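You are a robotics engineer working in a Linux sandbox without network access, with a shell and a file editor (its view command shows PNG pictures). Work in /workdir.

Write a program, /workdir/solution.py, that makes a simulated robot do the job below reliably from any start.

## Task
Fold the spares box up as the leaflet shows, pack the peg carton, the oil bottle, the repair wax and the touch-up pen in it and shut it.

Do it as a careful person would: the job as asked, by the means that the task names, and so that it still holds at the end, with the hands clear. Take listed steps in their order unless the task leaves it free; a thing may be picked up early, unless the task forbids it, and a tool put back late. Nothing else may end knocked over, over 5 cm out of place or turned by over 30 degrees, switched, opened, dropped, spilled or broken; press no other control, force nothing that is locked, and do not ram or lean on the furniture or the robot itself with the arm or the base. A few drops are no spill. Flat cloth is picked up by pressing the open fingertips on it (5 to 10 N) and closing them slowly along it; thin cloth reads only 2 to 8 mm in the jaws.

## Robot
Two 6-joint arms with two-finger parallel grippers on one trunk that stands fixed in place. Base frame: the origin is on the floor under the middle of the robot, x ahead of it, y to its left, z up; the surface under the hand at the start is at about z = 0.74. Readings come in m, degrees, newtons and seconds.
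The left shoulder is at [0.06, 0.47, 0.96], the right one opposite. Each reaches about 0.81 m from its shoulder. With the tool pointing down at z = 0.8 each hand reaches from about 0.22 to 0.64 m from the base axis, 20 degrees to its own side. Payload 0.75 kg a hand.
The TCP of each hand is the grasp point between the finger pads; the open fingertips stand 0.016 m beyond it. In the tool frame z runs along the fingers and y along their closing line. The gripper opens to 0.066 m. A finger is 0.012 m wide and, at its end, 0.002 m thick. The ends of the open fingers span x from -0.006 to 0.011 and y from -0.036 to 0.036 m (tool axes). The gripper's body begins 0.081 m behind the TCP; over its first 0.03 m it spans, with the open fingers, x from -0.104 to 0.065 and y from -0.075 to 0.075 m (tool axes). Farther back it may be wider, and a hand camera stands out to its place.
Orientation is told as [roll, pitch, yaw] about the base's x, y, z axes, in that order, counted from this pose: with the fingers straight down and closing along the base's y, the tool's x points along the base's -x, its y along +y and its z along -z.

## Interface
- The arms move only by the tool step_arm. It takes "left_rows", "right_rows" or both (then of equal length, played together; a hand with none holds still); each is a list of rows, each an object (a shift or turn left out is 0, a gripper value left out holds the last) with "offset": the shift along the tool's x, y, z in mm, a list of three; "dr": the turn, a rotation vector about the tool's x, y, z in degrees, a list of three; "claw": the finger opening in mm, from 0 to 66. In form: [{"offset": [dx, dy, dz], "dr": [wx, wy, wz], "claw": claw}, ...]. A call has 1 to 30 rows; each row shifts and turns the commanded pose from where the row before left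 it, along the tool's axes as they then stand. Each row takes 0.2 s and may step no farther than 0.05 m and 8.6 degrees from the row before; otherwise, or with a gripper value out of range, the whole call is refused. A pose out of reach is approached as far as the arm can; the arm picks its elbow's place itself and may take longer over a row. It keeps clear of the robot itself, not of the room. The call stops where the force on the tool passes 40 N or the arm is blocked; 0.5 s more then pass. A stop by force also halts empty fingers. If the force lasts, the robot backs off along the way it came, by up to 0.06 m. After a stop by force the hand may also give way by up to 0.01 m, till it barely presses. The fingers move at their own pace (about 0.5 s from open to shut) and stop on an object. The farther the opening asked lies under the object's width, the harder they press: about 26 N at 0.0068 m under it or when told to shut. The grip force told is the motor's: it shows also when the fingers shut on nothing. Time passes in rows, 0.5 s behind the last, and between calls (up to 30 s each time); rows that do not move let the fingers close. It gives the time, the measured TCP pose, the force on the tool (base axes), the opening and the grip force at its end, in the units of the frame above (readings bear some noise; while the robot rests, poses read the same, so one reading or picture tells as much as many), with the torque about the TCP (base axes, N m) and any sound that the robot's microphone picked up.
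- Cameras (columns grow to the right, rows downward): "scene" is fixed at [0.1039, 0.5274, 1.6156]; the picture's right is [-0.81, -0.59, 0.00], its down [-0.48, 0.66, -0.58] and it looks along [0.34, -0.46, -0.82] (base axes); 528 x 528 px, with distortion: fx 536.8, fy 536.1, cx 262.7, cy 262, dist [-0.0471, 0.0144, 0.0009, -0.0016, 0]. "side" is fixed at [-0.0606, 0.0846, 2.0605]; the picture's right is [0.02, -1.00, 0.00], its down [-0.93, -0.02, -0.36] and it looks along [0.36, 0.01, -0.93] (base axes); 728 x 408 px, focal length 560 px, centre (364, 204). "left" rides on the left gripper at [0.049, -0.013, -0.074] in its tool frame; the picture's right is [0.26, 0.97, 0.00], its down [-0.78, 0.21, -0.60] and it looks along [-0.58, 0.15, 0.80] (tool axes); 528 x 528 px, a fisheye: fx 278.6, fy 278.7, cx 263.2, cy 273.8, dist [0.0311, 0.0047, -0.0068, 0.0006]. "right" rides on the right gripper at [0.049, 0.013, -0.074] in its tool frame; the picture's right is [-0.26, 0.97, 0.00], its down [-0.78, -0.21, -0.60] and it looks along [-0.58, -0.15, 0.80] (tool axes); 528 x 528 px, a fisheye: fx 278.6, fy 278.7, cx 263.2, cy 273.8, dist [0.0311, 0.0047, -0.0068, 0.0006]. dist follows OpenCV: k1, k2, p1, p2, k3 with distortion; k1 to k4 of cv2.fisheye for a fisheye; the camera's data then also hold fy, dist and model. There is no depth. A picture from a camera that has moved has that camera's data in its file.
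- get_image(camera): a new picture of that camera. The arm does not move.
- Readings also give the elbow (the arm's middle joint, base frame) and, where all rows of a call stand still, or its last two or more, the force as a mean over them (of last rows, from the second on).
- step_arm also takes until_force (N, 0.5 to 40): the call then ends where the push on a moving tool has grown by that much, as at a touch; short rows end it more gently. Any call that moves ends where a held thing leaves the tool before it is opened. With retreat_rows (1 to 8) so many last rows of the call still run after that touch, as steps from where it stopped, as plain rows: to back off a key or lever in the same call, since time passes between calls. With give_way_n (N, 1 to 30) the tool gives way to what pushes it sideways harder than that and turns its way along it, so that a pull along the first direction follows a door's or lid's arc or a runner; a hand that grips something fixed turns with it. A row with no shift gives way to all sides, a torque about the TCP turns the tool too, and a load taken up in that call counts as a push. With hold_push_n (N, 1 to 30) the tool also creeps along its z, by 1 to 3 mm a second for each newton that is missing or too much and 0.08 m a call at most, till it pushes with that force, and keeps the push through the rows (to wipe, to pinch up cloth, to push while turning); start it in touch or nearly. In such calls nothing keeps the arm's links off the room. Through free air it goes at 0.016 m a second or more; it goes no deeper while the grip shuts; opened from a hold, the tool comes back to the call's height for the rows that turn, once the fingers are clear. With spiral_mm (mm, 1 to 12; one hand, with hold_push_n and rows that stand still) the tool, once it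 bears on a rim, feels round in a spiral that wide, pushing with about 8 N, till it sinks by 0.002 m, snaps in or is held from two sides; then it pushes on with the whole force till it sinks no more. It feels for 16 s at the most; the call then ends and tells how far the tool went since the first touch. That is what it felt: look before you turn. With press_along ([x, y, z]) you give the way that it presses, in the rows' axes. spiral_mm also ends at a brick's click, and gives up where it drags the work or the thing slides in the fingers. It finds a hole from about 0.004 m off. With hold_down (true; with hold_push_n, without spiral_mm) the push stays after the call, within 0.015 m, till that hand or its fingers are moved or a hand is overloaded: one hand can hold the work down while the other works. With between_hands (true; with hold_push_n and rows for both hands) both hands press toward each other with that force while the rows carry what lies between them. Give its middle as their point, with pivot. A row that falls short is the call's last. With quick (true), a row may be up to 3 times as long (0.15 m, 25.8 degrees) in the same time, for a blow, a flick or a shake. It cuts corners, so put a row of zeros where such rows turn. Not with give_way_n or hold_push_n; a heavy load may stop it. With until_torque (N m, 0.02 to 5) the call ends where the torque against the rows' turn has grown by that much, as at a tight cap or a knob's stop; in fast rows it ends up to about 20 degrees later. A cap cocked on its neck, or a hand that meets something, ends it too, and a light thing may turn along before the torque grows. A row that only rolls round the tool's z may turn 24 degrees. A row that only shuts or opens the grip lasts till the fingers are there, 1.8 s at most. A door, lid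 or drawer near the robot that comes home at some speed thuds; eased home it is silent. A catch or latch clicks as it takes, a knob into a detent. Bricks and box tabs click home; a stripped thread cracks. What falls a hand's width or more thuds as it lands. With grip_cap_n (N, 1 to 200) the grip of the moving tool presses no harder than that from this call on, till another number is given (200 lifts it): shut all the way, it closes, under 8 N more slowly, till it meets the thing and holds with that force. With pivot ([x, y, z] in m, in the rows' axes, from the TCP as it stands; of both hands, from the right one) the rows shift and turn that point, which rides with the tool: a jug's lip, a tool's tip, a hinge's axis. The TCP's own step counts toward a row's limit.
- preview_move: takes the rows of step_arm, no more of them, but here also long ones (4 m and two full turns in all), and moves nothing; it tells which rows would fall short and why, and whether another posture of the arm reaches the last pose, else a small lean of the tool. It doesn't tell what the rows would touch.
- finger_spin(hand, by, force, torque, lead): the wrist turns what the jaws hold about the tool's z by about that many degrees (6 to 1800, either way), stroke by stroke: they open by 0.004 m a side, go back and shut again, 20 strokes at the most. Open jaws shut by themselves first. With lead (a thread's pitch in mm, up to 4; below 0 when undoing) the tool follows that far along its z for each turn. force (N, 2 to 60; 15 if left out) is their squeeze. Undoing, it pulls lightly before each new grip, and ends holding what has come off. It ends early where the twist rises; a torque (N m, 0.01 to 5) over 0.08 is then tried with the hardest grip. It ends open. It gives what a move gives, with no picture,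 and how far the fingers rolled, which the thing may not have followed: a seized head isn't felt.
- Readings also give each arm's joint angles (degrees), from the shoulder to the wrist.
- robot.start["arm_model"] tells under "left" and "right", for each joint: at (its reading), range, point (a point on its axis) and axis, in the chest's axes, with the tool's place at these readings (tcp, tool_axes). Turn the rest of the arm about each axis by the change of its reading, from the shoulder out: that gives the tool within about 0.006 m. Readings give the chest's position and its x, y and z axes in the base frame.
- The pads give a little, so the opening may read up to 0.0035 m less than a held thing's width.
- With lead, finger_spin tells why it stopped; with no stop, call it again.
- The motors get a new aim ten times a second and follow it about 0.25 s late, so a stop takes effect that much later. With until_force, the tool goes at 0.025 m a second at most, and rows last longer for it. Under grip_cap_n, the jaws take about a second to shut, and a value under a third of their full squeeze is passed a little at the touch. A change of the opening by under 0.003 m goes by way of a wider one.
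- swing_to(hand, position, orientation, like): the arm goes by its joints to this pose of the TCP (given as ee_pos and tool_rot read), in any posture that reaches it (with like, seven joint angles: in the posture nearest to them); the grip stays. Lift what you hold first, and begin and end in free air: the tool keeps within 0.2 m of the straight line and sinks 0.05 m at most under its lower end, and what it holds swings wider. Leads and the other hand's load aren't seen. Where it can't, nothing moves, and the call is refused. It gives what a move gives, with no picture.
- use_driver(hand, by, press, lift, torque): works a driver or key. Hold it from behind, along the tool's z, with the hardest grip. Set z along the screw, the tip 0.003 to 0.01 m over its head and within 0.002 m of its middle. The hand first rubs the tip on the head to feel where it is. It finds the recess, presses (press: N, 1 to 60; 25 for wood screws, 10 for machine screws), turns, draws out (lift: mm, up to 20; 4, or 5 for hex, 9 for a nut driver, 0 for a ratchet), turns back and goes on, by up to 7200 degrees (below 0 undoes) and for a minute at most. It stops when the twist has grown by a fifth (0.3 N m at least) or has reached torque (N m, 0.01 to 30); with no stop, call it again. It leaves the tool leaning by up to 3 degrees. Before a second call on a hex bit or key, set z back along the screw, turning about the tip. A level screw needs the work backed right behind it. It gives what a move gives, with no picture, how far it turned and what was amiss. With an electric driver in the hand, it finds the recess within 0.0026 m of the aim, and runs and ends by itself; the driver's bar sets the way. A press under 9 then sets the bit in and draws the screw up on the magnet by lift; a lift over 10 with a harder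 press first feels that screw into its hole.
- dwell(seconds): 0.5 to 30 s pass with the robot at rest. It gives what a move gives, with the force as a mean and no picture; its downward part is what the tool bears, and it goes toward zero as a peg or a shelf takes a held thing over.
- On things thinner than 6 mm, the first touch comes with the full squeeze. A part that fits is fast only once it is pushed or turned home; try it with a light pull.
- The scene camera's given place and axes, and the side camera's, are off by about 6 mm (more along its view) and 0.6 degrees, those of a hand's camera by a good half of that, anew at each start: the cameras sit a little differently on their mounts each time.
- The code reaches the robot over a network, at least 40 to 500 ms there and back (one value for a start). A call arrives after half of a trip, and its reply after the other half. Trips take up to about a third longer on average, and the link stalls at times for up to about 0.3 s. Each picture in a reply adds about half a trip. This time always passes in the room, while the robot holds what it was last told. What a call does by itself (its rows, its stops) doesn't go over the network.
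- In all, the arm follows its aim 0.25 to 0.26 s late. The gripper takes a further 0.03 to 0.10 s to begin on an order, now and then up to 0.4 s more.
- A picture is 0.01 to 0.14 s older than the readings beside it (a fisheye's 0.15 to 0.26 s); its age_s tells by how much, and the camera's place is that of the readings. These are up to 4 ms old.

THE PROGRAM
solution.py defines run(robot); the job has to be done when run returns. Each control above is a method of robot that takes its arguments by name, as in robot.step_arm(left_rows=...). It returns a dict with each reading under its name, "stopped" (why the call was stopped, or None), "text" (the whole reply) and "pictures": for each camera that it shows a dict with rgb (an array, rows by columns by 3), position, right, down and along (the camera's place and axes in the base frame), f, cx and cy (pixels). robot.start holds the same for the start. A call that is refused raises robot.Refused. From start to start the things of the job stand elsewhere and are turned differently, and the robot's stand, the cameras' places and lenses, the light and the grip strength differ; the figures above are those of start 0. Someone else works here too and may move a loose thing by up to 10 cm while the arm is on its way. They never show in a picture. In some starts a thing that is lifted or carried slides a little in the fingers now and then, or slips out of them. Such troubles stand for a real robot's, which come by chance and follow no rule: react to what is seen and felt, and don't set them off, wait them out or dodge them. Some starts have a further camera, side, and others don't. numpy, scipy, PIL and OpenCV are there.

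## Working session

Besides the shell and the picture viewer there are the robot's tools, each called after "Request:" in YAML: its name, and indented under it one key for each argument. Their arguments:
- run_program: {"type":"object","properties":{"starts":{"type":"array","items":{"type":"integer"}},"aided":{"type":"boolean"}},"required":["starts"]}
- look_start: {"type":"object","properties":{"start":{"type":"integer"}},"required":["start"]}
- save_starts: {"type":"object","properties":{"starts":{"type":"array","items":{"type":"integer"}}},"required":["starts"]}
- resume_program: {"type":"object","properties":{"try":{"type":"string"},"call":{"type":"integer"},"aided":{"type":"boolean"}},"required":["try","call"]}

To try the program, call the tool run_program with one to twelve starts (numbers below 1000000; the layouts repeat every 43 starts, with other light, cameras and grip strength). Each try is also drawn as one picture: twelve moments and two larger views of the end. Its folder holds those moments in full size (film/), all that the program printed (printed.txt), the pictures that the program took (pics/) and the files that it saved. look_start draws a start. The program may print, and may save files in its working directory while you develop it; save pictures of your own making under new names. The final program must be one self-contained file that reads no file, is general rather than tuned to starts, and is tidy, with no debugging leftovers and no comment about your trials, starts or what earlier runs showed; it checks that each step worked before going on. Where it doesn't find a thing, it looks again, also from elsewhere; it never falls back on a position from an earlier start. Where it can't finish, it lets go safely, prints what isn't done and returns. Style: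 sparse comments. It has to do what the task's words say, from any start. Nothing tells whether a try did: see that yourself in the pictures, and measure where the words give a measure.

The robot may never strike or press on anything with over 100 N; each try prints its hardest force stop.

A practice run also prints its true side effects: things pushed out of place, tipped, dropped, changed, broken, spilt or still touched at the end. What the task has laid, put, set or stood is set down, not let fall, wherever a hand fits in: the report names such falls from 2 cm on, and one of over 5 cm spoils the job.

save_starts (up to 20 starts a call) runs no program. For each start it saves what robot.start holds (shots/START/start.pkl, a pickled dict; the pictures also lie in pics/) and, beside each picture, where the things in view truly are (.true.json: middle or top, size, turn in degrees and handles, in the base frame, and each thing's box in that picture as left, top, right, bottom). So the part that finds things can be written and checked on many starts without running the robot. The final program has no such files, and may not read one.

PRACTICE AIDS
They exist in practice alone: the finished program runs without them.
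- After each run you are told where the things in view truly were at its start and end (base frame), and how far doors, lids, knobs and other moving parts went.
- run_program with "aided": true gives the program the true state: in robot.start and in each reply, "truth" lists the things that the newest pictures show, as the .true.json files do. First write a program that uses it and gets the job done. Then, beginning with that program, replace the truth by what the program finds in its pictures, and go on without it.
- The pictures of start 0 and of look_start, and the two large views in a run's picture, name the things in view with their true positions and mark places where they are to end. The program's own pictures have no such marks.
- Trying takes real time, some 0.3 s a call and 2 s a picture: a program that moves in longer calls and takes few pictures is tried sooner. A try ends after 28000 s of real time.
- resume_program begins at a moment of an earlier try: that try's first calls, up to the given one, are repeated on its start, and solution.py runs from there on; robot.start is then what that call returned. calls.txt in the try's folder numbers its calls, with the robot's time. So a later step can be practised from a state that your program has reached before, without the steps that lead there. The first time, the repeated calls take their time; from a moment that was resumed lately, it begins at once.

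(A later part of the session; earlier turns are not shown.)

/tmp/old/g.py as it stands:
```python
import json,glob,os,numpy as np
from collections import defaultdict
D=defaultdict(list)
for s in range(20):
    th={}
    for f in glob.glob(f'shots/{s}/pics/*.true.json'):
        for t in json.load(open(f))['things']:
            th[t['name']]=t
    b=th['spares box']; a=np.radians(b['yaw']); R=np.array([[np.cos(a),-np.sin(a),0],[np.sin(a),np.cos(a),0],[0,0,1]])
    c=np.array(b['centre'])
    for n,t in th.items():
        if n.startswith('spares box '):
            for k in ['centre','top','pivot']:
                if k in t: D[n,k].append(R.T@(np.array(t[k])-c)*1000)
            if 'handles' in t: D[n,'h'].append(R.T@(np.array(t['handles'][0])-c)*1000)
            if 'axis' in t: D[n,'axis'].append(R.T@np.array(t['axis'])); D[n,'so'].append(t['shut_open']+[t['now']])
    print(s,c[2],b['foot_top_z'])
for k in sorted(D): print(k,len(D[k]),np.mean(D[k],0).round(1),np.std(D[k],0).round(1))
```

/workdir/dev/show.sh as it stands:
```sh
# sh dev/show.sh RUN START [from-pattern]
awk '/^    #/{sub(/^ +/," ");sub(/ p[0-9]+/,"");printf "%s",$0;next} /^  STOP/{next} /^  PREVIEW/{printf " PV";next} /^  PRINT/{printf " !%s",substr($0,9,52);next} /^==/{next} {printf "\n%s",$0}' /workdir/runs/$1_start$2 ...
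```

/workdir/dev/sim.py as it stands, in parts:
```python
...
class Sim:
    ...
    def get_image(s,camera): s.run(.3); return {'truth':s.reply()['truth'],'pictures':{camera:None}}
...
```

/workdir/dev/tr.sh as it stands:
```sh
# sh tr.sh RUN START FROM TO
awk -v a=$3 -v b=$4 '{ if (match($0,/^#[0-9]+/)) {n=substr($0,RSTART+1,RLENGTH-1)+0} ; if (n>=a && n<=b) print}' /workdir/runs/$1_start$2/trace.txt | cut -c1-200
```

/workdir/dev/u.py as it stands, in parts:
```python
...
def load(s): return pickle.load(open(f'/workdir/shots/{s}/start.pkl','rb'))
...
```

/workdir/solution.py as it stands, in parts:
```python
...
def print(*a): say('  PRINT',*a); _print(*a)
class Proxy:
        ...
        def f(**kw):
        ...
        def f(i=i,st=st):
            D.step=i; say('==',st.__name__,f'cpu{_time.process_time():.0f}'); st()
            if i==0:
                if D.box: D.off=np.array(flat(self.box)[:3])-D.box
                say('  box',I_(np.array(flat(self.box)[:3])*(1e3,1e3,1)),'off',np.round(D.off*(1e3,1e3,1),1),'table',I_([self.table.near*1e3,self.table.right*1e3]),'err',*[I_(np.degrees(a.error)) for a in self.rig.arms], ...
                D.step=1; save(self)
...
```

Request:
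run_program:
  starts: [98,100,41,40]
  aided: true

```text
start 98: the program ran to its end; ended at 1375 s after 721 calls; force stops 1, the hardest at 42 N; side effects: none; picture: runs/070_start98/film.png
truly, at the start (base frame, m): spares box middle [0.37, -0.139, 0.741], turned -161.0 degrees; peg carton middle [0.444, 0.083, 0.753], turned -122.0 degrees; spares box inside top [0.37, -0.14, 0.743], turned -161.0 degrees; oil bottle middle [0.561, 0.191, 0.753], turned 31.0 degrees; repair wax middle [0.316, 0.145, 0.751], turned -102.0 degrees; touch-up pen middle [0.586, 0.049, 0.748], turned 70.0 degrees; screw-in leg middle [0.4, 0.225, 0.789], turned -90.0 degrees; screw-in leg middle [0.31, 0.225, 0.789], turned -90.0 degrees; screw-in leg middle [0.4, 0.312, 0.789], turned -90.0 degrees; screw-in leg middle [0.31, 0.312, 0.789], turned -90.0 degrees; spares box right side middle [0.261, -0.177, 0.741], turned to 0.0 degrees (shut 90.0, open 0.0); spares box front wall middle [0.337, -0.044, 0.741], turned to -0.0 degrees (shut 90.0, open 0.0); spares box right front ear middle [0.227, -0.08, 0.741], turned to -0.0 degrees (shut 90.0, open 0.0); spares box wall top middle [0.328, -0.018, 0.741], turned to -0.0 degrees (shut 90.0, open 0.0); spares box back wall middle [0.403, -0.234, 0.741], turned to -0.0 degrees (shut 90.0, open 0.0); spares box right back ear middle [0.294, -0.271, 0.741], turned to 0.0 degrees (shut 90.0, open 0.0)
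truly, at the end (base frame, m): spares box middle [0.394, -0.085, 0.741], turned -163.0 degrees; peg carton middle [0.397, -0.065, 0.756], turned -74.0 degrees; spares box inside top [0.394, -0.087, 0.743], turned -163.0 degrees; oil bottle middle [0.348, -0.1, 0.756], turned -73.0 degrees; repair wax middle [0.41, -0.129, 0.754], turned 51.0 degrees; touch-up pen middle [0.445, -0.073, 0.751], turned 107.0 degrees; spares box lid flap middle [0.462, -0.311, 0.854], turned to 79.8 degrees (shut 90.0, open 0.0); spares box lid middle [0.446, -0.258, 0.8], turned to 3.4 degrees (shut 90.0, open 0.0); spares box right lid wing middle [0.36, -0.277, 0.817], turned to 88.4 degrees (shut 90.0, open 0.0); spares box left lid wing middle [0.526, -0.227, 0.817], turned to 94.0 degrees (shut 90.0, open 0.0); spares box wall top middle [0.372, -0.015, 0.79], turned to 85.2 degrees (shut 90.0, open 0.0); spares box front wall middle [0.371, -0.012, 0.766], turned to 89.4 degrees (shut 90.0, open 0.0); spares box inner wall middle [0.373, -0.018, 0.766], turned to 93.9 degrees (shut 90.0, open 0.0); spares box back wall middle [0.422, -0.179, 0.753], turned to 27.2 degrees (shut 90.0, open 0.0); spares box right back ear middle [0.351, -0.17, 0.766], turned to 99.3 degrees (shut 90.0, open 0.0); screw-in leg middle [0.31, 0.225, 0.789], turned -90.0 degrees
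truly, parts that move: spares box right side turns from 90 (shut) to 0 (open) degrees: 0 at the start, 0 to 144.7 on the way, 88.9 at the end; spares box front wall turns from 90 (shut) to 0 (open) degrees: -0 at the start, -0 to 90.5 on the way, 89.4 at the end; spares box right front ear turns from 90 (shut) to 0 (open) degrees: -0 at the start, -24.1 to 157.6 on the way, 89.9 at the end; spares box wall top turns from 90 (shut) to 0 (open) degrees: -0 at the start, -0.1 to 96.9 on the way, 85.2 at the end; spares box back wall turns from 90 (shut) to 0 (open) degrees: -0 at the start, -1.3 to 91.5 on the way, 27.2 at the end; spares box right back ear turns from 90 (shut) to 0 (open) degrees: 0 at the start, -24.1 to 172 on the way, 99.3 at the end; spares box right lid wing turns from 90 (shut) to 0 (open) degrees: 0 at the start, 0 to 155.8 on the way, 88.4 at the end; spares box lid turns from 90 (shut) to 0 (open) degrees: 0 at the start, -4.1 to 19.6 on the way, 3.4 at the end
fold_side: stopped in row 10 (right hand): the force on the tool passed its limit at 42 N (the readings are from after the stop); the commanded pose is now the measured one
ease_front: stopped in row 19 (right hand): the held thing left the tool; the commanded pose is now the measured one
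The box is folded, packed and shut.

start 100: the program ran to its end; ended at 1221 s after 661 calls; force stops 0; side effects: none; picture: runs/070_start100/film.png
truly, at the start (base frame, m): spares box middle [0.306, -0.127, 0.741], turned -174.0 degrees; peg carton middle [0.26, 0.096, 0.753], turned 6.0 degrees; spares box inside top [0.307, -0.129, 0.743], turned -174.0 degrees; oil bottle middle [0.363, 0.17, 0.753], turned -93.0 degrees; repair wax middle [0.27, 0.174, 0.751], turned -21.0 degrees; touch-up pen middle [0.48, 0.105, 0.748], turned 161.0 degrees; screw-in leg middle [0.35, 0.275, 0.789], turned -90.0 degrees; screw-in leg middle [0.26, 0.275, 0.789], turned -90.0 degrees; screw-in leg middle [0.35, 0.362, 0.789], turned -90.0 degrees; screw-in leg middle [0.26, 0.362, 0.789], turned -90.0 degrees; orange locking pin middle [0.44, 0.315, 0.759], turned -90.0 degrees; orange locking pin middle [0.49, 0.315, 0.759], turned -90.0 degrees; orange locking pin middle [0.44, 0.365, 0.759], turned -90.0 degrees; spares box back wall middle [0.317, -0.228, 0.741], turned to -0.0 degrees (shut 90.0, open 0.0); orange locking pin middle [0.49, 0.365, 0.759], turned -90.0 degrees; spares box left side middle [0.421, -0.115, 0.741], turned to 0.0 degrees (shut 90.0, open 0.0)
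truly, at the end (base frame, m): spares box middle [0.393, -0.083, 0.741], turned -165.0 degrees; peg carton middle [0.398, -0.064, 0.756], turned 106.0 degrees; spares box inside top [0.394, -0.084, 0.743], turned -165.0 degrees; oil bottle middle [0.343, -0.094, 0.756], turned 110.0 degrees; repair wax middle [0.41, -0.125, 0.754], turned 155.0 degrees; touch-up pen middle [0.447, -0.068, 0.751], turned 105.0 degrees; spares box lid flap middle [0.455, -0.31, 0.856], turned to 79.5 degrees (shut 90.0, open 0.0); spares box right lid wing middle [0.356, -0.273, 0.819], turned to 93.1 degrees (shut 90.0, open 0.0); spares box lid middle [0.441, -0.256, 0.801], turned to -0.6 degrees (shut 90.0, open 0.0); spares box left lid wing middle [0.521, -0.228, 0.819], turned to 95.3 degrees (shut 90.0, open 0.0); spares box wall top middle [0.374, -0.012, 0.79], turned to 84.9 degrees (shut 90.0, open 0.0); spares box front wall middle [0.373, -0.008, 0.766], turned to 89.4 degrees (shut 90.0, open 0.0); spares box inner wall middle [0.375, -0.015, 0.766], turned to 94.2 degrees (shut 90.0, open 0.0); spares box back wall middle [0.419, -0.177, 0.754], turned to 30.4 degrees (shut 90.0, open 0.0); spares box right front ear middle [0.314, -0.028, 0.766], turned to 89.7 degrees (shut 90.0, open 0.0); spares box right back ear middle [0.348, -0.166, 0.766], turned to 99.1 degrees (shut 90.0, open 0.0)
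truly, parts that move: spares box back wall turns from 90 (shut) to 0 (open) degrees: -0 at the start, -1.2 to 90.7 on the way, 30.4 at the end; spares box left side turns from 90 (shut) to 0 (open) degrees: 0 at the start, 0 to 142.8 on the way, 90.8 at the end; spares box lid turns from 90 (shut) to 0 (open) degrees: 0 at the start, -5 to 5.4 on the way, -0.6 at the end; spares box left back ear turns from 90 (shut) to 0 (open) degrees: 0 at the start, -18.5 to 168.7 on the way, 96.8 at the end; spares box left lid wing turns from 90 (shut) to 0 (open) degrees: 0 at the start, 0 to 166 on the way, 95.3 at the end; spares box right back ear turns from 90 (shut) to 0 (open) degrees: 0 at the start, -19.7 to 172 on the way, 99.1 at the end; spares box left front ear turns from 90 (shut) to 0 (open) degrees: -0 at the start, -18.6 to 139.9 on the way, 89.6 at the end; spares box front wall turns from 90 (shut) to 0 (open) degrees: -0 at the start, -0.1 to 90.5 on the way, 89.4 at the end
The box is folded, packed and shut.

start 41: the program ran to its end; ended at 1288 s after 688 calls; force stops 0; side effects: none; picture: runs/070_start41/film.png
truly, at the start (base frame, m): spares box middle [0.393, -0.065, 0.741], turned 153.0 degrees; peg carton middle [0.359, 0.239, 0.753], turned -107.0 degrees; spares box inside top [0.392, -0.067, 0.743], turned 153.0 degrees; oil bottle middle [0.427, 0.19, 0.753], turned 88.0 degrees; repair wax middle [0.24, 0.238, 0.751], turned -88.0 degrees; touch-up pen middle [0.548, 0.233, 0.748], turned 155.0 degrees; screw-in leg middle [0.35, 0.325, 0.789], turned -90.0 degrees; screw-in leg middle [0.35, 0.412, 0.789], turned -90.0 degrees; orange locking pin middle [0.44, 0.365, 0.759], turned -90.0 degrees; screw-in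 leg middle [0.26, 0.325, 0.789], turned -90.0 degrees; orange locking pin middle [0.44, 0.415, 0.759], turned -90.0 degrees; screw-in leg middle [0.26, 0.412, 0.789], turned -90.0 degrees; orange locking pin middle [0.49, 0.365, 0.759], turned -90.0 degrees; spares box right side middle [0.29, -0.013, 0.741], turned to 0.0 degrees (shut 90.0, open 0.0); orange locking pin middle [0.49, 0.415, 0.759], turned -90.0 degrees; spares box front wall middle [0.438, 0.024, 0.741], turned to -0.0 degrees (shut 90.0, open 0.0)
truly, at the end (base frame, m): spares box middle [0.393, -0.078, 0.741], turned -164.0 degrees; peg carton middle [0.394, -0.061, 0.756], turned 107.0 degrees; spares box inside top [0.394, -0.079, 0.743], turned -164.0 degrees; oil bottle middle [0.342, -0.086, 0.756], turned -70.0 degrees; repair wax middle [0.409, -0.12, 0.754], turned 61.0 degrees; touch-up pen middle [0.442, -0.05, 0.751], turned 108.0 degrees; spares box lid flap middle [0.46, -0.304, 0.856], turned to 78.5 degrees (shut 90.0, open 0.0); spares box right lid wing middle [0.36, -0.268, 0.819], turned to 93.1 degrees (shut 90.0, open 0.0); spares box lid middle [0.444, -0.25, 0.802], turned to -0.6 degrees (shut 90.0, open 0.0); spares box left lid wing middle [0.524, -0.22, 0.819], turned to 94.2 degrees (shut 90.0, open 0.0); spares box wall top middle [0.373, -0.007, 0.79], turned to 84.3 degrees (shut 90.0, open 0.0); spares box front wall middle [0.372, -0.004, 0.766], turned to 89.4 degrees (shut 90.0, open 0.0); spares box inner wall middle [0.374, -0.011, 0.767], turned to 94.8 degrees (shut 90.0, open 0.0); spares box back wall middle [0.421, -0.171, 0.754], turned to 30.5 degrees (shut 90.0, open 0.0); spares box right back ear middle [0.35, -0.162, 0.766], turned to 99.3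 degrees (shut 90.0, open 0.0); spares box left back ear middle [0.475, -0.126, 0.765], turned to 97.1 degrees (shut 90.0, open 0.0)
truly, parts that move: spares box right side turns from 90 (shut) to 0 (open) degrees: 0 at the start, 0 to 143.8 on the way, 88.9 at the end; spares box front wall turns from 90 (shut) to 0 (open) degrees: -0 at the start, -0.1 to 90.5 on the way, 89.4 at the end; spares box lid turns from 90 (shut) to 0 (open) degrees: 0 at the start, -5.2 to 9.2 on the way, -0.6 at the end; spares box left lid wing turns from 90 (shut) to 0 (open) degrees: 0 at the start, 0 to 162.3 on the way, 94.2 at the end; spares box back wall turns from 90 (shut) to 0 (open) degrees: -0 at the start, -1.2 to 91.2 on the way, 30.5 at the end; spares box left back ear turns from 90 (shut) to 0 (open) degrees: 0 at the start, -14.3 to 169.3 on the way, 97.1 at the end; spares box left side turns from 90 (shut) to 0 (open) degrees: 0 at the start, 0 to 141.4 on the way, 90.7 at the end; spares box lid flap turns from 90 (shut) to 0 (open) degrees: 0 at the start, -10.6 to 138.9 on the way, 78.5 at the end
fold_ear: the hands have no room side by side
The box is folded, packed and shut.

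start 40: the program ran to its end; ended at 1358 s after 661 calls; force stops 1, the hardest at 40 N; side effects: none; picture: runs/070_start40/film.png
truly, at the start (base frame, m): spares box middle [0.325, -0.129, 0.741], turned 154.0 degrees; peg carton middle [0.319, 0.155, 0.753], turned -113.0 degrees; spares box inside top [0.324, -0.13, 0.743], turned 154.0 degrees; oil bottle middle [0.441, 0.141, 0.753], turned -97.0 degrees; repair wax middle [0.462, 0.233, 0.751], turned -96.0 degrees; touch-up pen middle [0.551, 0.141, 0.748], turned -54.0 degrees; screw-in leg middle [0.35, 0.275, 0.789], turned -90.0 degrees; screw-in leg middle [0.26, 0.275, 0.789], turned -90.0 degrees; screw-in leg middle [0.35, 0.362, 0.789], turned -90.0 degrees; orange locking pin middle [0.44, 0.315, 0.759], turned -90.0 degrees; screw-in leg middle [0.26, 0.362, 0.789], turned -90.0 degrees; orange locking pin middle [0.49, 0.315, 0.759], turned -90.0 degrees; orange locking pin middle [0.44, 0.365, 0.759], turned -90.0 degrees; spares box back wall middle [0.281, -0.219, 0.741], turned to -0.0 degrees (shut 90.0, open 0.0); spares box front wall middle [0.368, -0.038, 0.741], turned to -0.0 degrees (shut 90.0, open 0.0); spares box left side middle [0.429, -0.179, 0.741], turned to 0.0 degrees (shut 90.0, open 0.0)
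truly, at the end (base frame, m): spares box middle [0.392, -0.077, 0.741], turned -165.0 degrees; peg carton middle [0.398, -0.058, 0.756], turned -75.0 degrees; spares box inside top [0.393, -0.079, 0.743], turned -165.0 degrees; oil bottle middle [0.346, -0.09, 0.756], turned -74.0 degrees; repair wax middle [0.406, -0.12, 0.754], turned 131.0 degrees; touch-up pen middle [0.444, -0.064, 0.751], turned -76.0 degrees; spares box lid flap middle [0.452, -0.306, 0.854], turned to 79.5 degrees (shut 90.0, open 0.0); spares box right lid wing middle [0.353, -0.268, 0.818], turned to 93.3 degrees (shut 90.0, open 0.0); spares box lid middle [0.438, -0.252, 0.801], turned to -0.6 degrees (shut 90.0, open 0.0); spares box left lid wing middle [0.52, -0.224, 0.818], turned to 92.3 degrees (shut 90.0, open 0.0); spares box wall top middle [0.374, -0.006, 0.79], turned to 85.6 degrees (shut 90.0, open 0.0); spares box front wall middle [0.373, -0.003, 0.766], turned to 89.4 degrees (shut 90.0, open 0.0); spares box inner wall middle [0.375, -0.01, 0.766], turned to 93.5 degrees (shut 90.0, open 0.0); spares box back wall middle [0.417, -0.172, 0.754], turned to 30.1 degrees (shut 90.0, open 0.0); spares box right back ear middle [0.347, -0.16, 0.766], turned to 99.5 degrees (shut 90.0, open 0.0); spares box left back ear middle [0.472, -0.128, 0.765], turned to 98.4 degrees (shut 90.0, open 0.0)
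truly, parts that move: spares box back wall turns from 90 (shut) to 0 (open) degrees: -0 at the start, -1.2 to 91.2 on the way, 30.1 at the end; spares box front wall turns from 90 (shut) to 0 (open) degrees: -0 at the start, -0.1 to 90.5 on the way, 89.4 at the end; spares box left side turns from 90 (shut) to 0 (open) degrees: 0 at the start, 0 to 142.3 on the way, 90.6 at the end; spares box left back ear turns from 90 (shut) to 0 (open) degrees: 0 at the start, -17.1 to 171.2 on the way, 98.4 at the end; spares box left lid wing turns from 90 (shut) to 0 (open) degrees: 0 at the start, 0 to 159.6 on the way, 92.3 at the end; spares box lid turns from 90 (shut) to 0 (open) degrees: -0 at the start, -5.4 to 4.1 on the way, -0.6 at the end; spares box wall top turns from 90 (shut) to 0 (open) degrees: -0 at the start, -0.1 to 96.2 on the way, 85.6 at the end; spares box inner wall turns from 90 (shut) to 0 (open) degrees: -0 at the start, -0 to 106.1 on the way, 93.5 at the end
bring: stopped in row 8 (right hand): the force on the tool passed its limit at 40 N (the readings are from after the stop); the commanded pose is now the measured one
The box is folded, packed and shut.
```

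```bash
cd /workdir && cat dev/mont.py | head -30; ls runs/069_start98/pics | grep png | tail -24 | tr '\n' ' '; echo; tail -62 runs/069_start98/calls.txt | tr '\n' ';'
```

```text
import sys
from PIL import Image, ImageDraw
out,cols,size=sys.argv[1],int(sys.argv[2]),int(sys.argv[3]); fs=sys.argv[4:]
ims=[Image.open(f).convert('RGB') for f in fs]
h=max(int(i.height*size/i.width) for i in ims)
W=Image.new('RGB',(cols*size,((len(fs)+cols-1)//cols)*h))
for k,(i,f) in enumerate(zip(ims,fs)):
    i=i.resize((size,int(i.height*size/i.width)),Image.LANCZOS); ImageDraw.Draw(i).text((3,3),f.split('/')[-1],fill=(255,255,0))
    W.paste(i,((k%cols)*size,(k//cols)*h))
W.save(out)
517_left.png 518_right.png 519_scene.png 525_right.png 536_left.png 537_right.png 538_scene.png 547_left.png 548_right.png 549_scene.png 555_right.png 574_left.png 575_right.png 576_scene.png 582_right.png 600_left.png 601_right.png 602_scene.png 607_left.png 608_right.png 609_scene.png 614_left.png 615_right.png 616_scene.png 
518 974.5 s step_arm;519 976.2 s swing_to;520 976.3 s preview_move;521 980.8 s step_arm;522 988.0 s step_arm;523 990.9 s step_arm;524 995.5 s dwell;525 1000.2 s step_arm;526 1003.7 s step_arm;527 1004.2 s preview_move;528 1008.6 s step_arm;529 1010.3 s swing_to;530 1010.4 s preview_move;531 1015.5 s step_arm;532 1015.6 s preview_move;533 1020.3 s step_arm;534 1020.6 s get_image;535 1020.8 s get_image;536 1021.0 s get_image;537 1022.0 s preview_move;538 1023.6 s step_arm;539 1023.8 s preview_move;540 1028.7 s step_arm;541 1033.3 s step_arm;542 1033.5 s get_image;543 1034.3 s preview_move;544 1038.4 s step_arm;545 1040.0 s swing_to;546 1040.1 s preview_move;547 1044.4 s step_arm;548 1050.7 s step_arm;549 1053.3 s dwell;550 1057.8 s step_arm;551 1061.3 s step_arm;552 1061.7 s preview_move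;553 1065.8 s step_arm;554 1067.4 s swing_to;555 1067.6 s preview_move;556 1072.2 s step_arm;557 1072.4 s preview_move;558 1077.1 s step_arm;559 1077.2 s get_image;560 1077.4 s get_image;561 1077.6 s get_image;562 1087.0 s preview_move;563 1088.7 s step_arm;564 1089.0 s preview_move;565 1090.6 s step_arm;566 1090.8 s get_image;567 1091.0 s get_image;568 1091.2 s get_image;569 1100.9 s preview_move;570 1102.6 s step_arm;571 1102.7 s preview_move;572 1104.4 s step_arm;573 1104.5 s get_image;574 1104.7 s get_image;575 1105.0 s get_image;576 1114.5 s preview_move;577 1116.5 s step_arm;578 1116.7 s preview_move;579 1118.7 s step_arm;
```

```bash
cd /workdir/runs/069_start98/pics && python3 /workdir/dev/mont.py /tmp/m.png 4 330 536_left.png 537_right.png 547_left.png 548_right.png 555_right.png 574_left.png 575_right.png 576_scene.png 582_right.png 600_left.png 601_right.png 602_scene.png; cd /workdir; sh dev/show.sh 070 98 | cut -c1-190
```

```text
  box 370,-134,20 off [-0.3  4.9  1.1] table 228,-532 err 1,1,0,0,2,0 2,0,0,-2,-1,-1 peg-4,4 oil-6,6 rep-4,3 tou-6,5 #61
bring 398,-140,0 #79 t120 B399,-143,3 d0.6,0.7,-0.6 a0.78
ease_side -1 #99 t161 B400,-143,3 d0.3,0.2,-0.6 a0.76 fs0/1? ns11/12?
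ease_side 1 #118 t194 B399,-141,3 d0.5,-0.2,-0.2 a0.76 fs10/11? ns15/18?
fold_side 1 #137 t239 B398,-141,3 d-0.0,0.5,-0.3 a0.75 fs85/84? ffe-2/-1 fbe-2/-0
fold_side -1 !fold_side: stopped in row 10 (right hand): the force #161 t273 B399,-142,3 d1.0,0.5,-0.4 a0.75 ns17/18? nfe-0/0 nbe-2/0
fold_side -1 #186 t328 B406,-137,4 d0.3,0.1,-0.1 a0.74 ns87/86? nfe-11/-10 nbe-11/-10
fold_ear -1 -1 #205 t360 B406,-136,4 d-0.2,0.7,-0.2 a0.76 ns78/77? nbe82/81
fold_ear -1 1 #224 t390 B406,-136,4 d0.7,0.6,-0.1 a0.78 ns75/74? nfe92/91
fold_ear 1 -1 #243 t421 B406,-136,4 d0.4,0.8,-0.0 a0.78 fs76/74? fbe81/79
fold_ear 1 1 #262 t453 B406,-136,4 d0.7,1.2,-0.1 a0.78 fs74/73? ffe77/78
ease_front !ease_front: stopped in row 19 (right hand): the held #279 t477 B408,-136,5 d0.4,0.5,-0.1 a0.79 front0/0 fs86/84?
ease_front #298 t508 B410,-136,5 d0.8,-0.1,0.3 a0.77 front9/8 fs86/84?
bring 370,-135,-6 #309 t523 B373,-132,-6 d0.9,-0.3,-0.6 a0.73 ns88/87?
raise_front #333 t569 B376,-133,-7 d0.7,-0.3,0.0 a0.77 front35/34 fs80/79?
crease_rim #358 t617 B378,-132,-7 d0.6,-0.4,-0.3 a0.77 front13/12 rim48/53 inner6/1 nfe89/90
roll_front #389 t690 B379,-132,-7 d0.4,-0.9,-0.4 a0.78 front90/90 rim90/81 inner90/98 fs90/89? ffe90/90
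press_front #401 t703 B379,-132,-7 d0.5,-0.8,-0.4 a0.77 rim90/89 inner90/90
bring 370,-100,-3 #412 t718 B372,-101,-2 d-1.0,-0.9,0.5 a0.74 fs90/92?
pinch_ear 1 -1 #431 t756 B372,-103,-3 d-0.5,-0.7,0.3 a0.74 fbe102/100
pinch_ear -1 -1 #450 t794 B372,-103,-3 d-1.0,-0.4,-0.0 a0.76 nbe97/101
raise_back #466 t838 B372,-104,-3 d-0.2,-0.7,-0.1 a0.68 back38/39 fbe98/99
bend far wing #492 t903 B372,-106,-3 d-0.5,-0.8,0.3 a0.68 inner90/93 fw80/78
wring far wing #511 t950 B374,-110,-2 d-0.7,-0.8,-0.3 a0.68 rim90/86 fw94/94
bring 390,-80,18 #522 t966 B389,-78,18 d-1.2,-0.4,-0.3 a0.72
bend near wing #548 t1029 B391,-78,19 d-1.1,-0.1,0.6 a0.72 back40/42 nw82/79
wring near wing #573 t1085 B391,-77,19 d-0.7,-1.4,0.6 a0.72 back44/40 lid0/6 fw98/94 nbe102/99? nw84/83
wring near wing #598 t1140 B391,-77,19 d-1.0,-0.5,0.4 a0.76 back47/43 nw90/88
bend flap #618 t1192 B392,-82,18 d-0.8,0.0,0.0 a0.79 back31/43? flap81/80
pack repair wax #650 t1244 B392,-83,18 d-0.8,-0.4,-0.1 a0.77 back31/28 fbe102/99 fw95/94 nbe97/99
      rep4,-47/3,-46,14,-57
pack oil bottle #673 t1288 B388,-83,19 d-0.8,-1.1,-0.4 a0.78 lid0/3 nbe100/99
      oil-46,0/-46,-1,16,-1 rep5,-46/4,-46,14,-57
pack touch-up pen #695 t1328 B393,-81,18 d-1.0,-1.0,-0.4 a0.78
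      oil-47,-1/-47,-1,16,0 rep3,-47/3,-46,14,-56 tou52,-6/51,-3,11,0
pack peg carton #717 t1369 B393,-81,18 d-0.7,-0.7,-0.3 a0.79
      peg11,19/9,18,16,-1 oil-48,0/-48,-1,16,0 rep3,-45/2,-47,14,-56 tou52,-7/52,-3,11,0 !The box is folded, packed and shut.
END t1374 cpu89 ns89 front89 nfe90 rim85 back27 nbe99 nw88 lid3 ffe90 inner94 fs90 fbe99 fw94 flap80
```

View /tmp/m.png

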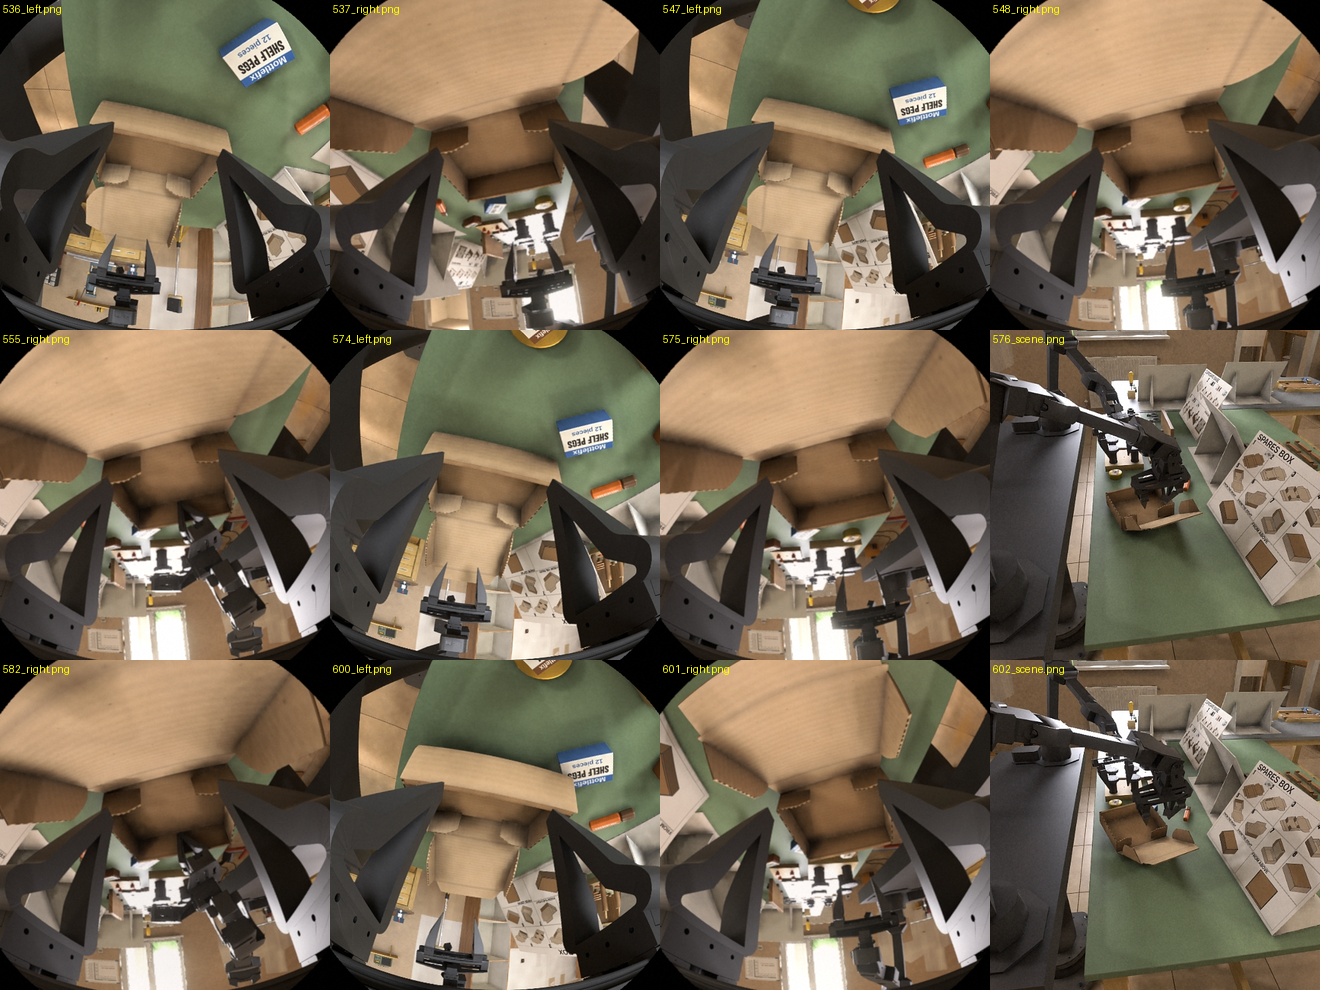

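```bash
cd /workdir; sh dev/tr.sh 070 98 140 158; sh dev/tr.sh 070 98 166 182; echo; sh dev/tr.sh 070 98 549 573; echo; sh dev/show.sh 070 100 "bend near" | head -3;  sh dev/show.sh 070 40 | head -6
```

```text
#141 t245 L-3,25,34 aim0,26,36 w0.0 F-1,1,-1|R-11,-149,127 aim-11,-149,125 w66.0 F0,-1,0|B398,-141,3,0 
#142 t247 L-1,26,4 aim0,27,6 w0.0 F3,-4,13|R-11,-148,127 aim-11,-148,125 w66.0 F0,0,1|B398,-142,3,0 
#145 t251 L-1,26,4 aim0,27,6 w0.0 F2,-4,13|R24,-199,112 aim24,-202,109 w66.0 F1,0,0|B398,-142,3,0 
swing 1.7s 23,5,0,131,-33,-19,-25 -> 24,5,0,131,-33,-18,-25
#146 t253 L-1,26,4 aim0,27,6 w0.0 F3,-5,13|R73,-92,190 aim74,-90,192 w66.0 F0,0,1|B398,-142,3,0 
#148 t256 L-1,25,4 aim0,26,6 w0.0 F3,-4,13|R-118,-6,45 aim-115,-4,50 w66.0 F0,1,0|B398,-141,3,0 
#149 t258 L0,26,5 aim0,27,4 w0.0 F1,0,2|R-117,-5,12 aim-117,-5,12 w66.0 F-3,-5,10|B398,-142,3,0 
#150 t261 L-2,26,76 aim0,26,75 w0.0 F0,1,-1|R-117,-5,12 aim-117,-5,12 w66.0 F-1,-3,5|B398,-142,3,0 
#151 t263 L-2,26,76 aim0,26,75 w0.0 F-1,1,0|R-118,-5,78 aim-117,-5,75 w66.0 F-1,-1,1|B398,-142,3,0 
#153 t266 L-8,150,130 aim-8,150,125 w65.6 F1,-1,0|R-117,-5,78 aim-117,-5,75 w66.0 F-1,-1,2|B398,-142,3,0 
#155 t268 L-9,149,130 aim-8,150,125 w65.6 F1,-2,0|R63,-37,192 aim65,-34,197 w66.0 F1,1,-1|B398,-142,3,0 
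swing 1.6s 30,7,0,127,-36,21,-16 -> 30,8,0,127,-35,21,-16
#156 t270 L-9,149,130 aim-8,150,125 w65.6 F1,-2,1|R32,-154,110 aim35,-153,114 w66.0 F0,0,0|B398,-142,3,0 
#158 t273 L-9,149,130 aim-8,150,125 w65.6 F1,-1,0|R-12,-153,119 aim-10,-150,125 w66.0 F2,1,-1|B398,-142,3,0 
fold_side -1
#166 t282 L-1,26,4 aim1,26,6 w0.0 F4,-6,12|R-12,-151,120 aim-10,-149,125 w66.0 F2,0,0|B398,-142,3,0 
#169 t286 L-1,26,4 aim1,26,6 w0.0 F3,-5,13|R24,-203,109 aim25,-202,109 w66.0 F0,0,1|B398,-142,3,0 
swing 1.7s 23,5,0,131,-32,-19,-25 -> 23,5,0,131,-34,-18,-24
#170 t287 L-1,26,4 aim1,26,6 w0.0 F4,-5,11|R72,-92,191 aim75,-91,193 w66.0 F0,0,0|B398,-142,3,0 
#172 t290 L-1,26,4 aim1,26,6 w0.0 F2,-4,12|R-116,-5,49 aim-115,-3,51 w66.0 F0,0,-1|B398,-142,3,0 
#173 t297 L-2,25,4 aim-7,22,6 w0.0 F1,0,13|R-38,-13,33 aim-40,-7,33 w66.0 F-8,-2,11|B406,-137,4,0 ns144 front0 nfe-21 nbe-21
#174 t313 L-2,26,4 aim-7,22,6 w0.0 F2,-2,12|R-38,-12,33 aim-40,-7,33 w66.0 F-6,-2,9|B406,-137,4,0 nfe-24 nbe-24
#175 t316 L-2,26,4 aim-7,22,6 w0.0 F1,-2,13|R-97,-6,97 aim-96,-6,96 w66.0 F0,1,-2|B406,-137,4,0 ns86 nfe-10 nbe-10
#176 t318 L-2,27,75 aim-2,26,75 w0.0 F3,-4,0|R-97,-6,97 aim-96,-6,96 w66.0 F-1,0,0|B406,-137,4,0 
#178 t321 L-2,27,75 aim-2,26,75 w0.0 F2,-3,-1|R71,-48,192 aim71,-46,197 w66.0 F2,1,-1|B406,-137,4,0 
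swing 1.6s 28,9,0,124,-37,21,-17 -> 28,10,0,125,-36,20,-17
#179 t323 L-2,27,75 aim-2,26,75 w0.0 F2,-3,-1|R38,-163,113 aim38,-165,115 w66.0 F2,1,-1|B406,-137,4,0 
#181 t326 L-2,27,75 aim-2,26,75 w0.0 F3,-3,-1|R-22,-156,121 aim-21,-154,125 w66.0 F0,0,-1|B406,-137,4,0 

#550 t1032 L-10,153,127 aim-11,154,125 w66.0 F1,0,0|R-8,-151,124 aim-10,-150,125 w65.6 F2,0,-1|B392,-78,18,0 
#552 t1038 L2,74,64 aim3,74,65 w36.0 F0,-1,0|R-8,-150,123 aim-10,-150,125 w65.6 F1,1,0|B392,-78,18,0 
#553 t1042 L1,72,2 aim3,70,5 w8.4 F1,-2,15|R-8,-153,124 aim-10,-153,125 w65.6 F1,1,0|B391,-75,18,0 
#556 t1047 L1,72,2 aim3,70,5 w8.4 F-1,1,13|R32,-454,189 aim31,-454,187 w65.6 F0,1,1|B391,-75,18,0 
swing 1.6s 1,8,0,114,-44,-19,-86 -> 2,9,0,114,-45,-18,-85
#557 t1048 L1,72,2 aim3,70,5 w8.4 F-1,1,13|R113,-365,271 aim113,-365,272 w65.6 F1,-1,1|B391,-75,18,0 
#559 t1053 L1,72,2 aim3,70,5 w8.4 F0,0,14|R-100,-210,128 aim-99,-212,128 w65.6 F0,0,-1|B391,-75,18,0 
#560 t1059 L2,72,2 aim4,71,5 w8.2 F0,-1,13|R-62,-178,92 aim-64,-184,88 w35.8 F-2,0,2|B391,-76,18,0 nw86 lid20
#561 t1062 L2,72,2 aim4,71,5 w8.2 F1,-1,12|R-62,-177,92 aim-64,-184,88 w35.8 F-2,1,2|B391,-76,18,0 
#562 t1066 L2,72,2 aim4,71,5 w8.2 F0,0,12|R-92,-216,150 aim-93,-214,146 w66.0 F0,0,1|B391,-76,18,0 nw83 lid6
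#563 t1070 L3,74,74 aim2,73,75 w32.2 F2,-4,0|R-96,-212,150 aim-97,-211,146 w66.0 F0,0,0|B392,-77,19,0 
#565 t1074 L3,75,74 aim2,73,75 w32.2 F2,-3,0|R84,-401,249 aim83,-401,251 w66.0 F1,-1,-1|B392,-77,19,0 back39
swing 1.6s -3,8,0,117,-49,21,-71 -> -3,9,0,117,-49,21,-71
#566 t1076 L3,75,74 aim2,73,75 w32.2 F1,-2,-1|R-6,-489,176 aim-8,-490,177 w66.0 F2,-1,-1|B392,-77,19,0 
#568 t1080 L1,73,74 aim0,72,75 w32.2 F1,-2,0|R-8,-148,167 aim-10,-149,170 w66.0 F0,0,-1|B392,-75,18,0 
#570 t1085 L-13,149,128 aim-15,151,125 w66.0 F0,0,0|R-8,-148,168 aim-10,-149,170 w66.0 F0,1,0|B392,-75,18,0 
wring near wing

bend near wing #498 t924 B388,-78,17 d-0.6,0.0,0.0 a0.72 back42/43 fbe94/97? nw80/78
wring near wing #523 t977 B387,-81,16 d-0.7,0.6,0.1 a0.72 fbe97/97? nbe100/99? nw94/93
bend flap #543 t1027 B388,-83,16 d-0.8,0.5,-0.0 a0.71 back31/31 flap79/80 fw88/95
  box 325,-129,-26 off [-0.4  0.1 -0.2] table 184,-488 err 0,0,0,-1,-1,-4 -1,0,0,2,0,-3 peg3,-3 oil3,-1 rep2,-2 tou0,-1 #61
bring 398,-140,0 !bring: stopped in row 8 (right hand): the force on t #78 t126 B365,-131,-16 d0.1,-1.5,-0.8 a0.82
bring 398,-140,0 #94 t153 B397,-139,-2 d0.0,-1.0,0.1 a0.82
ease_side -1 #114 t198 B396,-138,-2 d0.1,-2.5,-0.1 a0.82 fs0/1? ns11/12?
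ease_side 1 #133 t234 B394,-138,-3 d0.4,-2.0,-0.7 a0.80 fs10/11? ns16/18?
fold_side 1 #152 t283 B393,-138,-3 d-0.8,-1.9,0.1 a0.81 fs86/85? ffe-5/-4 fbe-6/-4
```

```bash
cd /workdir; cat > /tmp/null.py <<'EOF'
import numpy as np
def run(robot):
    s=robot.start
    print({k:(np.round(v,3).tolist() if not isinstance(v,str) else v) for k,v in s.items() if any(w in k for w in('ee_pos','grip_w','_force'))})
    for c in ('scene','left','right'): robot.get_image(camera=c)
EOF
cp /tmp/null.py solution.py
```

```text
(no output)
```

Request:
resume_program:
  try: "069_start98"
  call: 550
  aided: true

```text
start 98: the program ran to its end; ended at 1059 s after 3 calls; force stops 1, the hardest at 40 N; side effects: spares is still touched; spares front is still touched; spares inner is still touched; picture: runs/071_start98/film.png
truly, at the start (base frame, m): spares box middle [0.37, -0.139, 0.741], turned -161.0 degrees; peg carton middle [0.444, 0.083, 0.753], turned -122.0 degrees; spares box inside top [0.37, -0.14, 0.743], turned -161.0 degrees; oil bottle middle [0.561, 0.191, 0.753], turned 31.0 degrees; repair wax middle [0.316, 0.145, 0.751], turned -102.0 degrees; touch-up pen middle [0.586, 0.049, 0.748], turned 70.0 degrees; screw-in leg middle [0.4, 0.225, 0.789], turned -90.0 degrees; screw-in leg middle [0.31, 0.225, 0.789], turned -90.0 degrees; screw-in leg middle [0.4, 0.312, 0.789], turned -90.0 degrees; screw-in leg middle [0.31, 0.312, 0.789], turned -90.0 degrees; spares box right side middle [0.261, -0.177, 0.741], turned to 0.0 degrees (shut 90.0, open 0.0); spares box front wall middle [0.337, -0.044, 0.741], turned to -0.0 degrees (shut 90.0, open 0.0); spares box right front ear middle [0.227, -0.08, 0.741], turned to -0.0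 degrees (shut 90.0, open 0.0); spares box wall top middle [0.328, -0.018, 0.741], turned to -0.0 degrees (shut 90.0, open 0.0); spares box back wall middle [0.403, -0.234, 0.741], turned to -0.0 degrees (shut 90.0, open 0.0); spares box right back ear middle [0.294, -0.271, 0.741], turned to 0.0 degrees (shut 90.0, open 0.0)
truly, at the end (base frame, m): spares box middle [0.392, -0.082, 0.741], turned -162.0 degrees; peg carton middle [0.444, 0.083, 0.753], turned -122.0 degrees; spares box inside top [0.392, -0.084, 0.743], turned -162.0 degrees; oil bottle middle [0.561, 0.191, 0.753], turned 31.0 degrees; repair wax middle [0.316, 0.145, 0.751], turned -102.0 degrees; touch-up pen middle [0.586, 0.049, 0.748], turned 70.0 degrees; spares box front wall middle [0.368, -0.009, 0.766], turned to 89.8 degrees (shut 90.0, open 0.0); spares box inner wall middle [0.37, -0.016, 0.766], turned to 94.6 degrees (shut 90.0, open 0.0); spares box wall top middle [0.369, -0.013, 0.79], turned to 86.0 degrees (shut 90.0, open 0.0); spares box left front ear middle [0.428, 0.006, 0.765], turned to 89.6 degrees (shut 90.0, open 0.0); spares box right front ear middle [0.31, -0.031, 0.766], turned to 89.6 degrees (shut 90.0, open 0.0); spares box right lid wing middle [0.354, -0.258, 0.837], turned to 83.8 degrees (shut 90.0, open 0.0); spares box lid flap middle [0.463, -0.306, 0.881], turned to -1.3 degrees (shut 90.0, open 0.0); spares box left side middle [0.478, -0.055, 0.766], turned to 91.4 degrees (shut 90.0, open 0.0); spares box right side middle [0.304, -0.11, 0.766], turned to 89.3 degrees (shut 90.0, open 0.0); spares box lid middle [0.442, -0.241, 0.821], turned to -0.0 degrees (shut 90.0, open 0.0)
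truly, parts that move: spares box right side turns from 90 (shut) to 0 (open) degrees: 0 at the start, 0 to 144.2 on the way, 89.3 at the end; spares box front wall turns from 90 (shut) to 0 (open) degrees: -0 at the start, -0.1 to 90.5 on the way, 89.8 at the end; spares box right front ear turns from 90 (shut) to 0 (open) degrees: -0 at the start, -22.6 to 153.2 on the way, 89.6 at the end; spares box wall top turns from 90 (shut) to 0 (open) degrees: -0 at the start, -0.1 to 97.1 on the way, 86 at the end; spares box back wall turns from 90 (shut) to 0 (open) degrees: -0 at the start, -1.3 to 40.1 on the way, 39.8 at the end; spares box right back ear turns from 90 (shut) to 0 (open) degrees: 0 at the start, -22.5 to 172 on the way, 99.5 at the end; spares box right lid wing turns from 90 (shut) to 0 (open) degrees: 0 at the start, 0 to 138.3 on the way, 83.8 at the end; spares box lid turns from 90 (shut) to 0 (open) degrees: 0 at the start, -4.3 to 12.2 on the way, -0 at the end
{'left_ee_pos': [0.364, -0.022, 0.762], 'left_force': [0.7, -1.5, 13.2], 'left_grip_width': 0.008, 'left_finger_force': 32.8, 'right_ee_pos': [0.377, -0.332, 0.899], 'right_force': [-0.4, -1.0, 0.9], 'right_grip_width': 0.066, 'right_finger_force': 0.1}
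```

```bash
cd /workdir; cp dev/final_067.py solution.py; cat dev/dryfrom.py; cat dev/dry.py | head -60; for f in 575_right 601_right 574_left 600_left; do python3 -c "
import json;d=json.load(open('runs/069_start98/pics/$f.json'));print('$f',d['position'])"; done
```

```text
# kinematic dry run from a saved state: python3 dryfrom.py RUN CALL [STEP]
from g import *
import dry
from scipy.spatial import cKDTree
def go(run,call=None,step=None):
    r=Run(run); call=call or min(r.states); j=r.job(call); at=G.Job.attempt; out=[]; G.print=lambda *a:0; t0=time.time()
    def attempt(action,*a):
        x=at(j,action,*a); nm=action.__name__
        if nm=='roll_front' and not x: j.rig.heard='click click'
        if x or nm in('set_aside','bring'): out.append(nm+''.join(' '+(str(v) if not isinstance(v,tuple) else '%.3f,%.3f,%d'%v) for v in a if not isinstance(v,cKDTree))+('!'+str(x)[4:30] if x else '')+f'[{time.time()-t0:.0f}]')
        return x
    j.attempt=attempt
    try:
        for st in j.steps()[step or r.states[call]['step']:]: st()
        res='OK'
    except G.Failed as f: res='FAILED '+str(f)
    print(run,res,'; '.join(out),flush=True)
if __name__=='__main__': go(sys.argv[1],*map(int,sys.argv[2:]))
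# kinematic dry run on true layouts: python3 dev/dry.py START... ; V=1 verbose
from g import *
import json
from scipy.spatial import cKDTree
class Rb:
    def __init__(s,st): s.start=st
    def preview_move(s,**k): return {'text':''}
rng=np.random.default_rng(0)
def mv(self,plan,**k):
    n=0
    for a,w in plan.items():
        st=a.path(w)
        if st is None: raise G.Failed('UNREACH')
        a.rows(st); a.angles=a.joints; tip,a.tool,_=a.forward(a.joints); a.tcp=tip-a.tool@G.TIP; a.width=8.5 if a.claw==0 else a.claw; n=max(n,len(st))
    self.t+=n*.2+1.2
G.Rig.swing=lambda s,a,q:mv(s,{a:[G.Way(by_joints=q)]}); G.Rig.move=mv; G.Rig.dwell=lambda s,t:0; G.Eyes.look=G.Eyes.glance=lambda *a:0
G.Packer.search=lambda *a:0; G.Packer.sighted=lambda s,sp,p=0:s.note(sp); G.Rig.bear_down=lambda *a:0
def job(n,foot=.39):
    T=[x for f in glob.glob(f'/workdir/shots/{n}/pics/*.true.json') for x in json.load(open(f))['things']]
    o=np.min([x['centre'] for x in T if x['name']=='screw-in leg'],0); e=o[0]-.075; ly=o[1]; t=u.truth(n)
    j=G.Job(Rb(u.load(n))); j.rig.t=0; j.eyes.box=tbox(t['spares box']); j.rig.heard=''
    j.spares={k:G.Spare(*t[k]['centre'][:2],t[k]['yaw'],k) for k in G.SIZES}
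    X,Y=G.CELLS[...,0],G.CELLS[...,1]
    white=((X>e+foot)&(Y>ly-.73)&(Y<ly-.3))|((X>e+.425)&(Y>ly-.27)&(Y<ly+.15))
    occ=white|((X>e+.04)&(X<e+.2)&(Y>ly-.032)&(Y<ly+.125))|((X>e+.228)&(X<e+.335)&(Y>ly+.012)&(Y<ly+.12))|((X>e+.07)&(X<e+.32)&(Y>ly+.155))
    P=types.SimpleNamespace(arm=1,green=3.*(~occ&(X>e)&(Y>ly-.76)),white=3.*white,shows=lambda l,c:l)
    j.table=G.Table([P],[j.box]); j.mind()
    G.Eyes.picture=lambda *a:0
    for a in j.rig.arms[::-1]: list(j.tour(a))
    return j
def run(n,first=1,last=99):
    j=job(n); at=G.Job.attempt; out=[]; G.print=lambda *a:0
    def attempt(action,*a):
        t=time.time(); r=at(j,action,*a); nm=action.__name__
        if nm=='roll_front' and not r: j.rig.heard='click click'
        if r or nm in('set_aside',) or os.environ.get('V'): out.append(nm+''.join(' '+(str(x) if not isinstance(x,tuple) else '%.3f,%.3f,%d'%x) for x in a if not isinstance(x,cKDTree))+('!'+str(r)[4:22] if r else '')+(f'[{time.time()-t:.0f}s]' if time.time()-t>8 else ''))
        return r
    j.attempt=attempt
    try:
        for st in j.steps()[first:last]: st()
        res='OK'
    except G.Failed as f: res='FAILED '+str(f)
    print(n,f'e{j.table.near:.3f}',res,int(j.rig.t),'; '.join(out),flush=True); return j
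if __name__=='__main__':
    for n in sys.argv[1:]: run(int(n))
575_right [0.4358, -0.3035, 0.9345]
601_right [0.4409, -0.3027, 0.9777]
574_left [0.2969, 0.1244, 0.9407]
600_left [0.2941, 0.1235, 0.9384]
```

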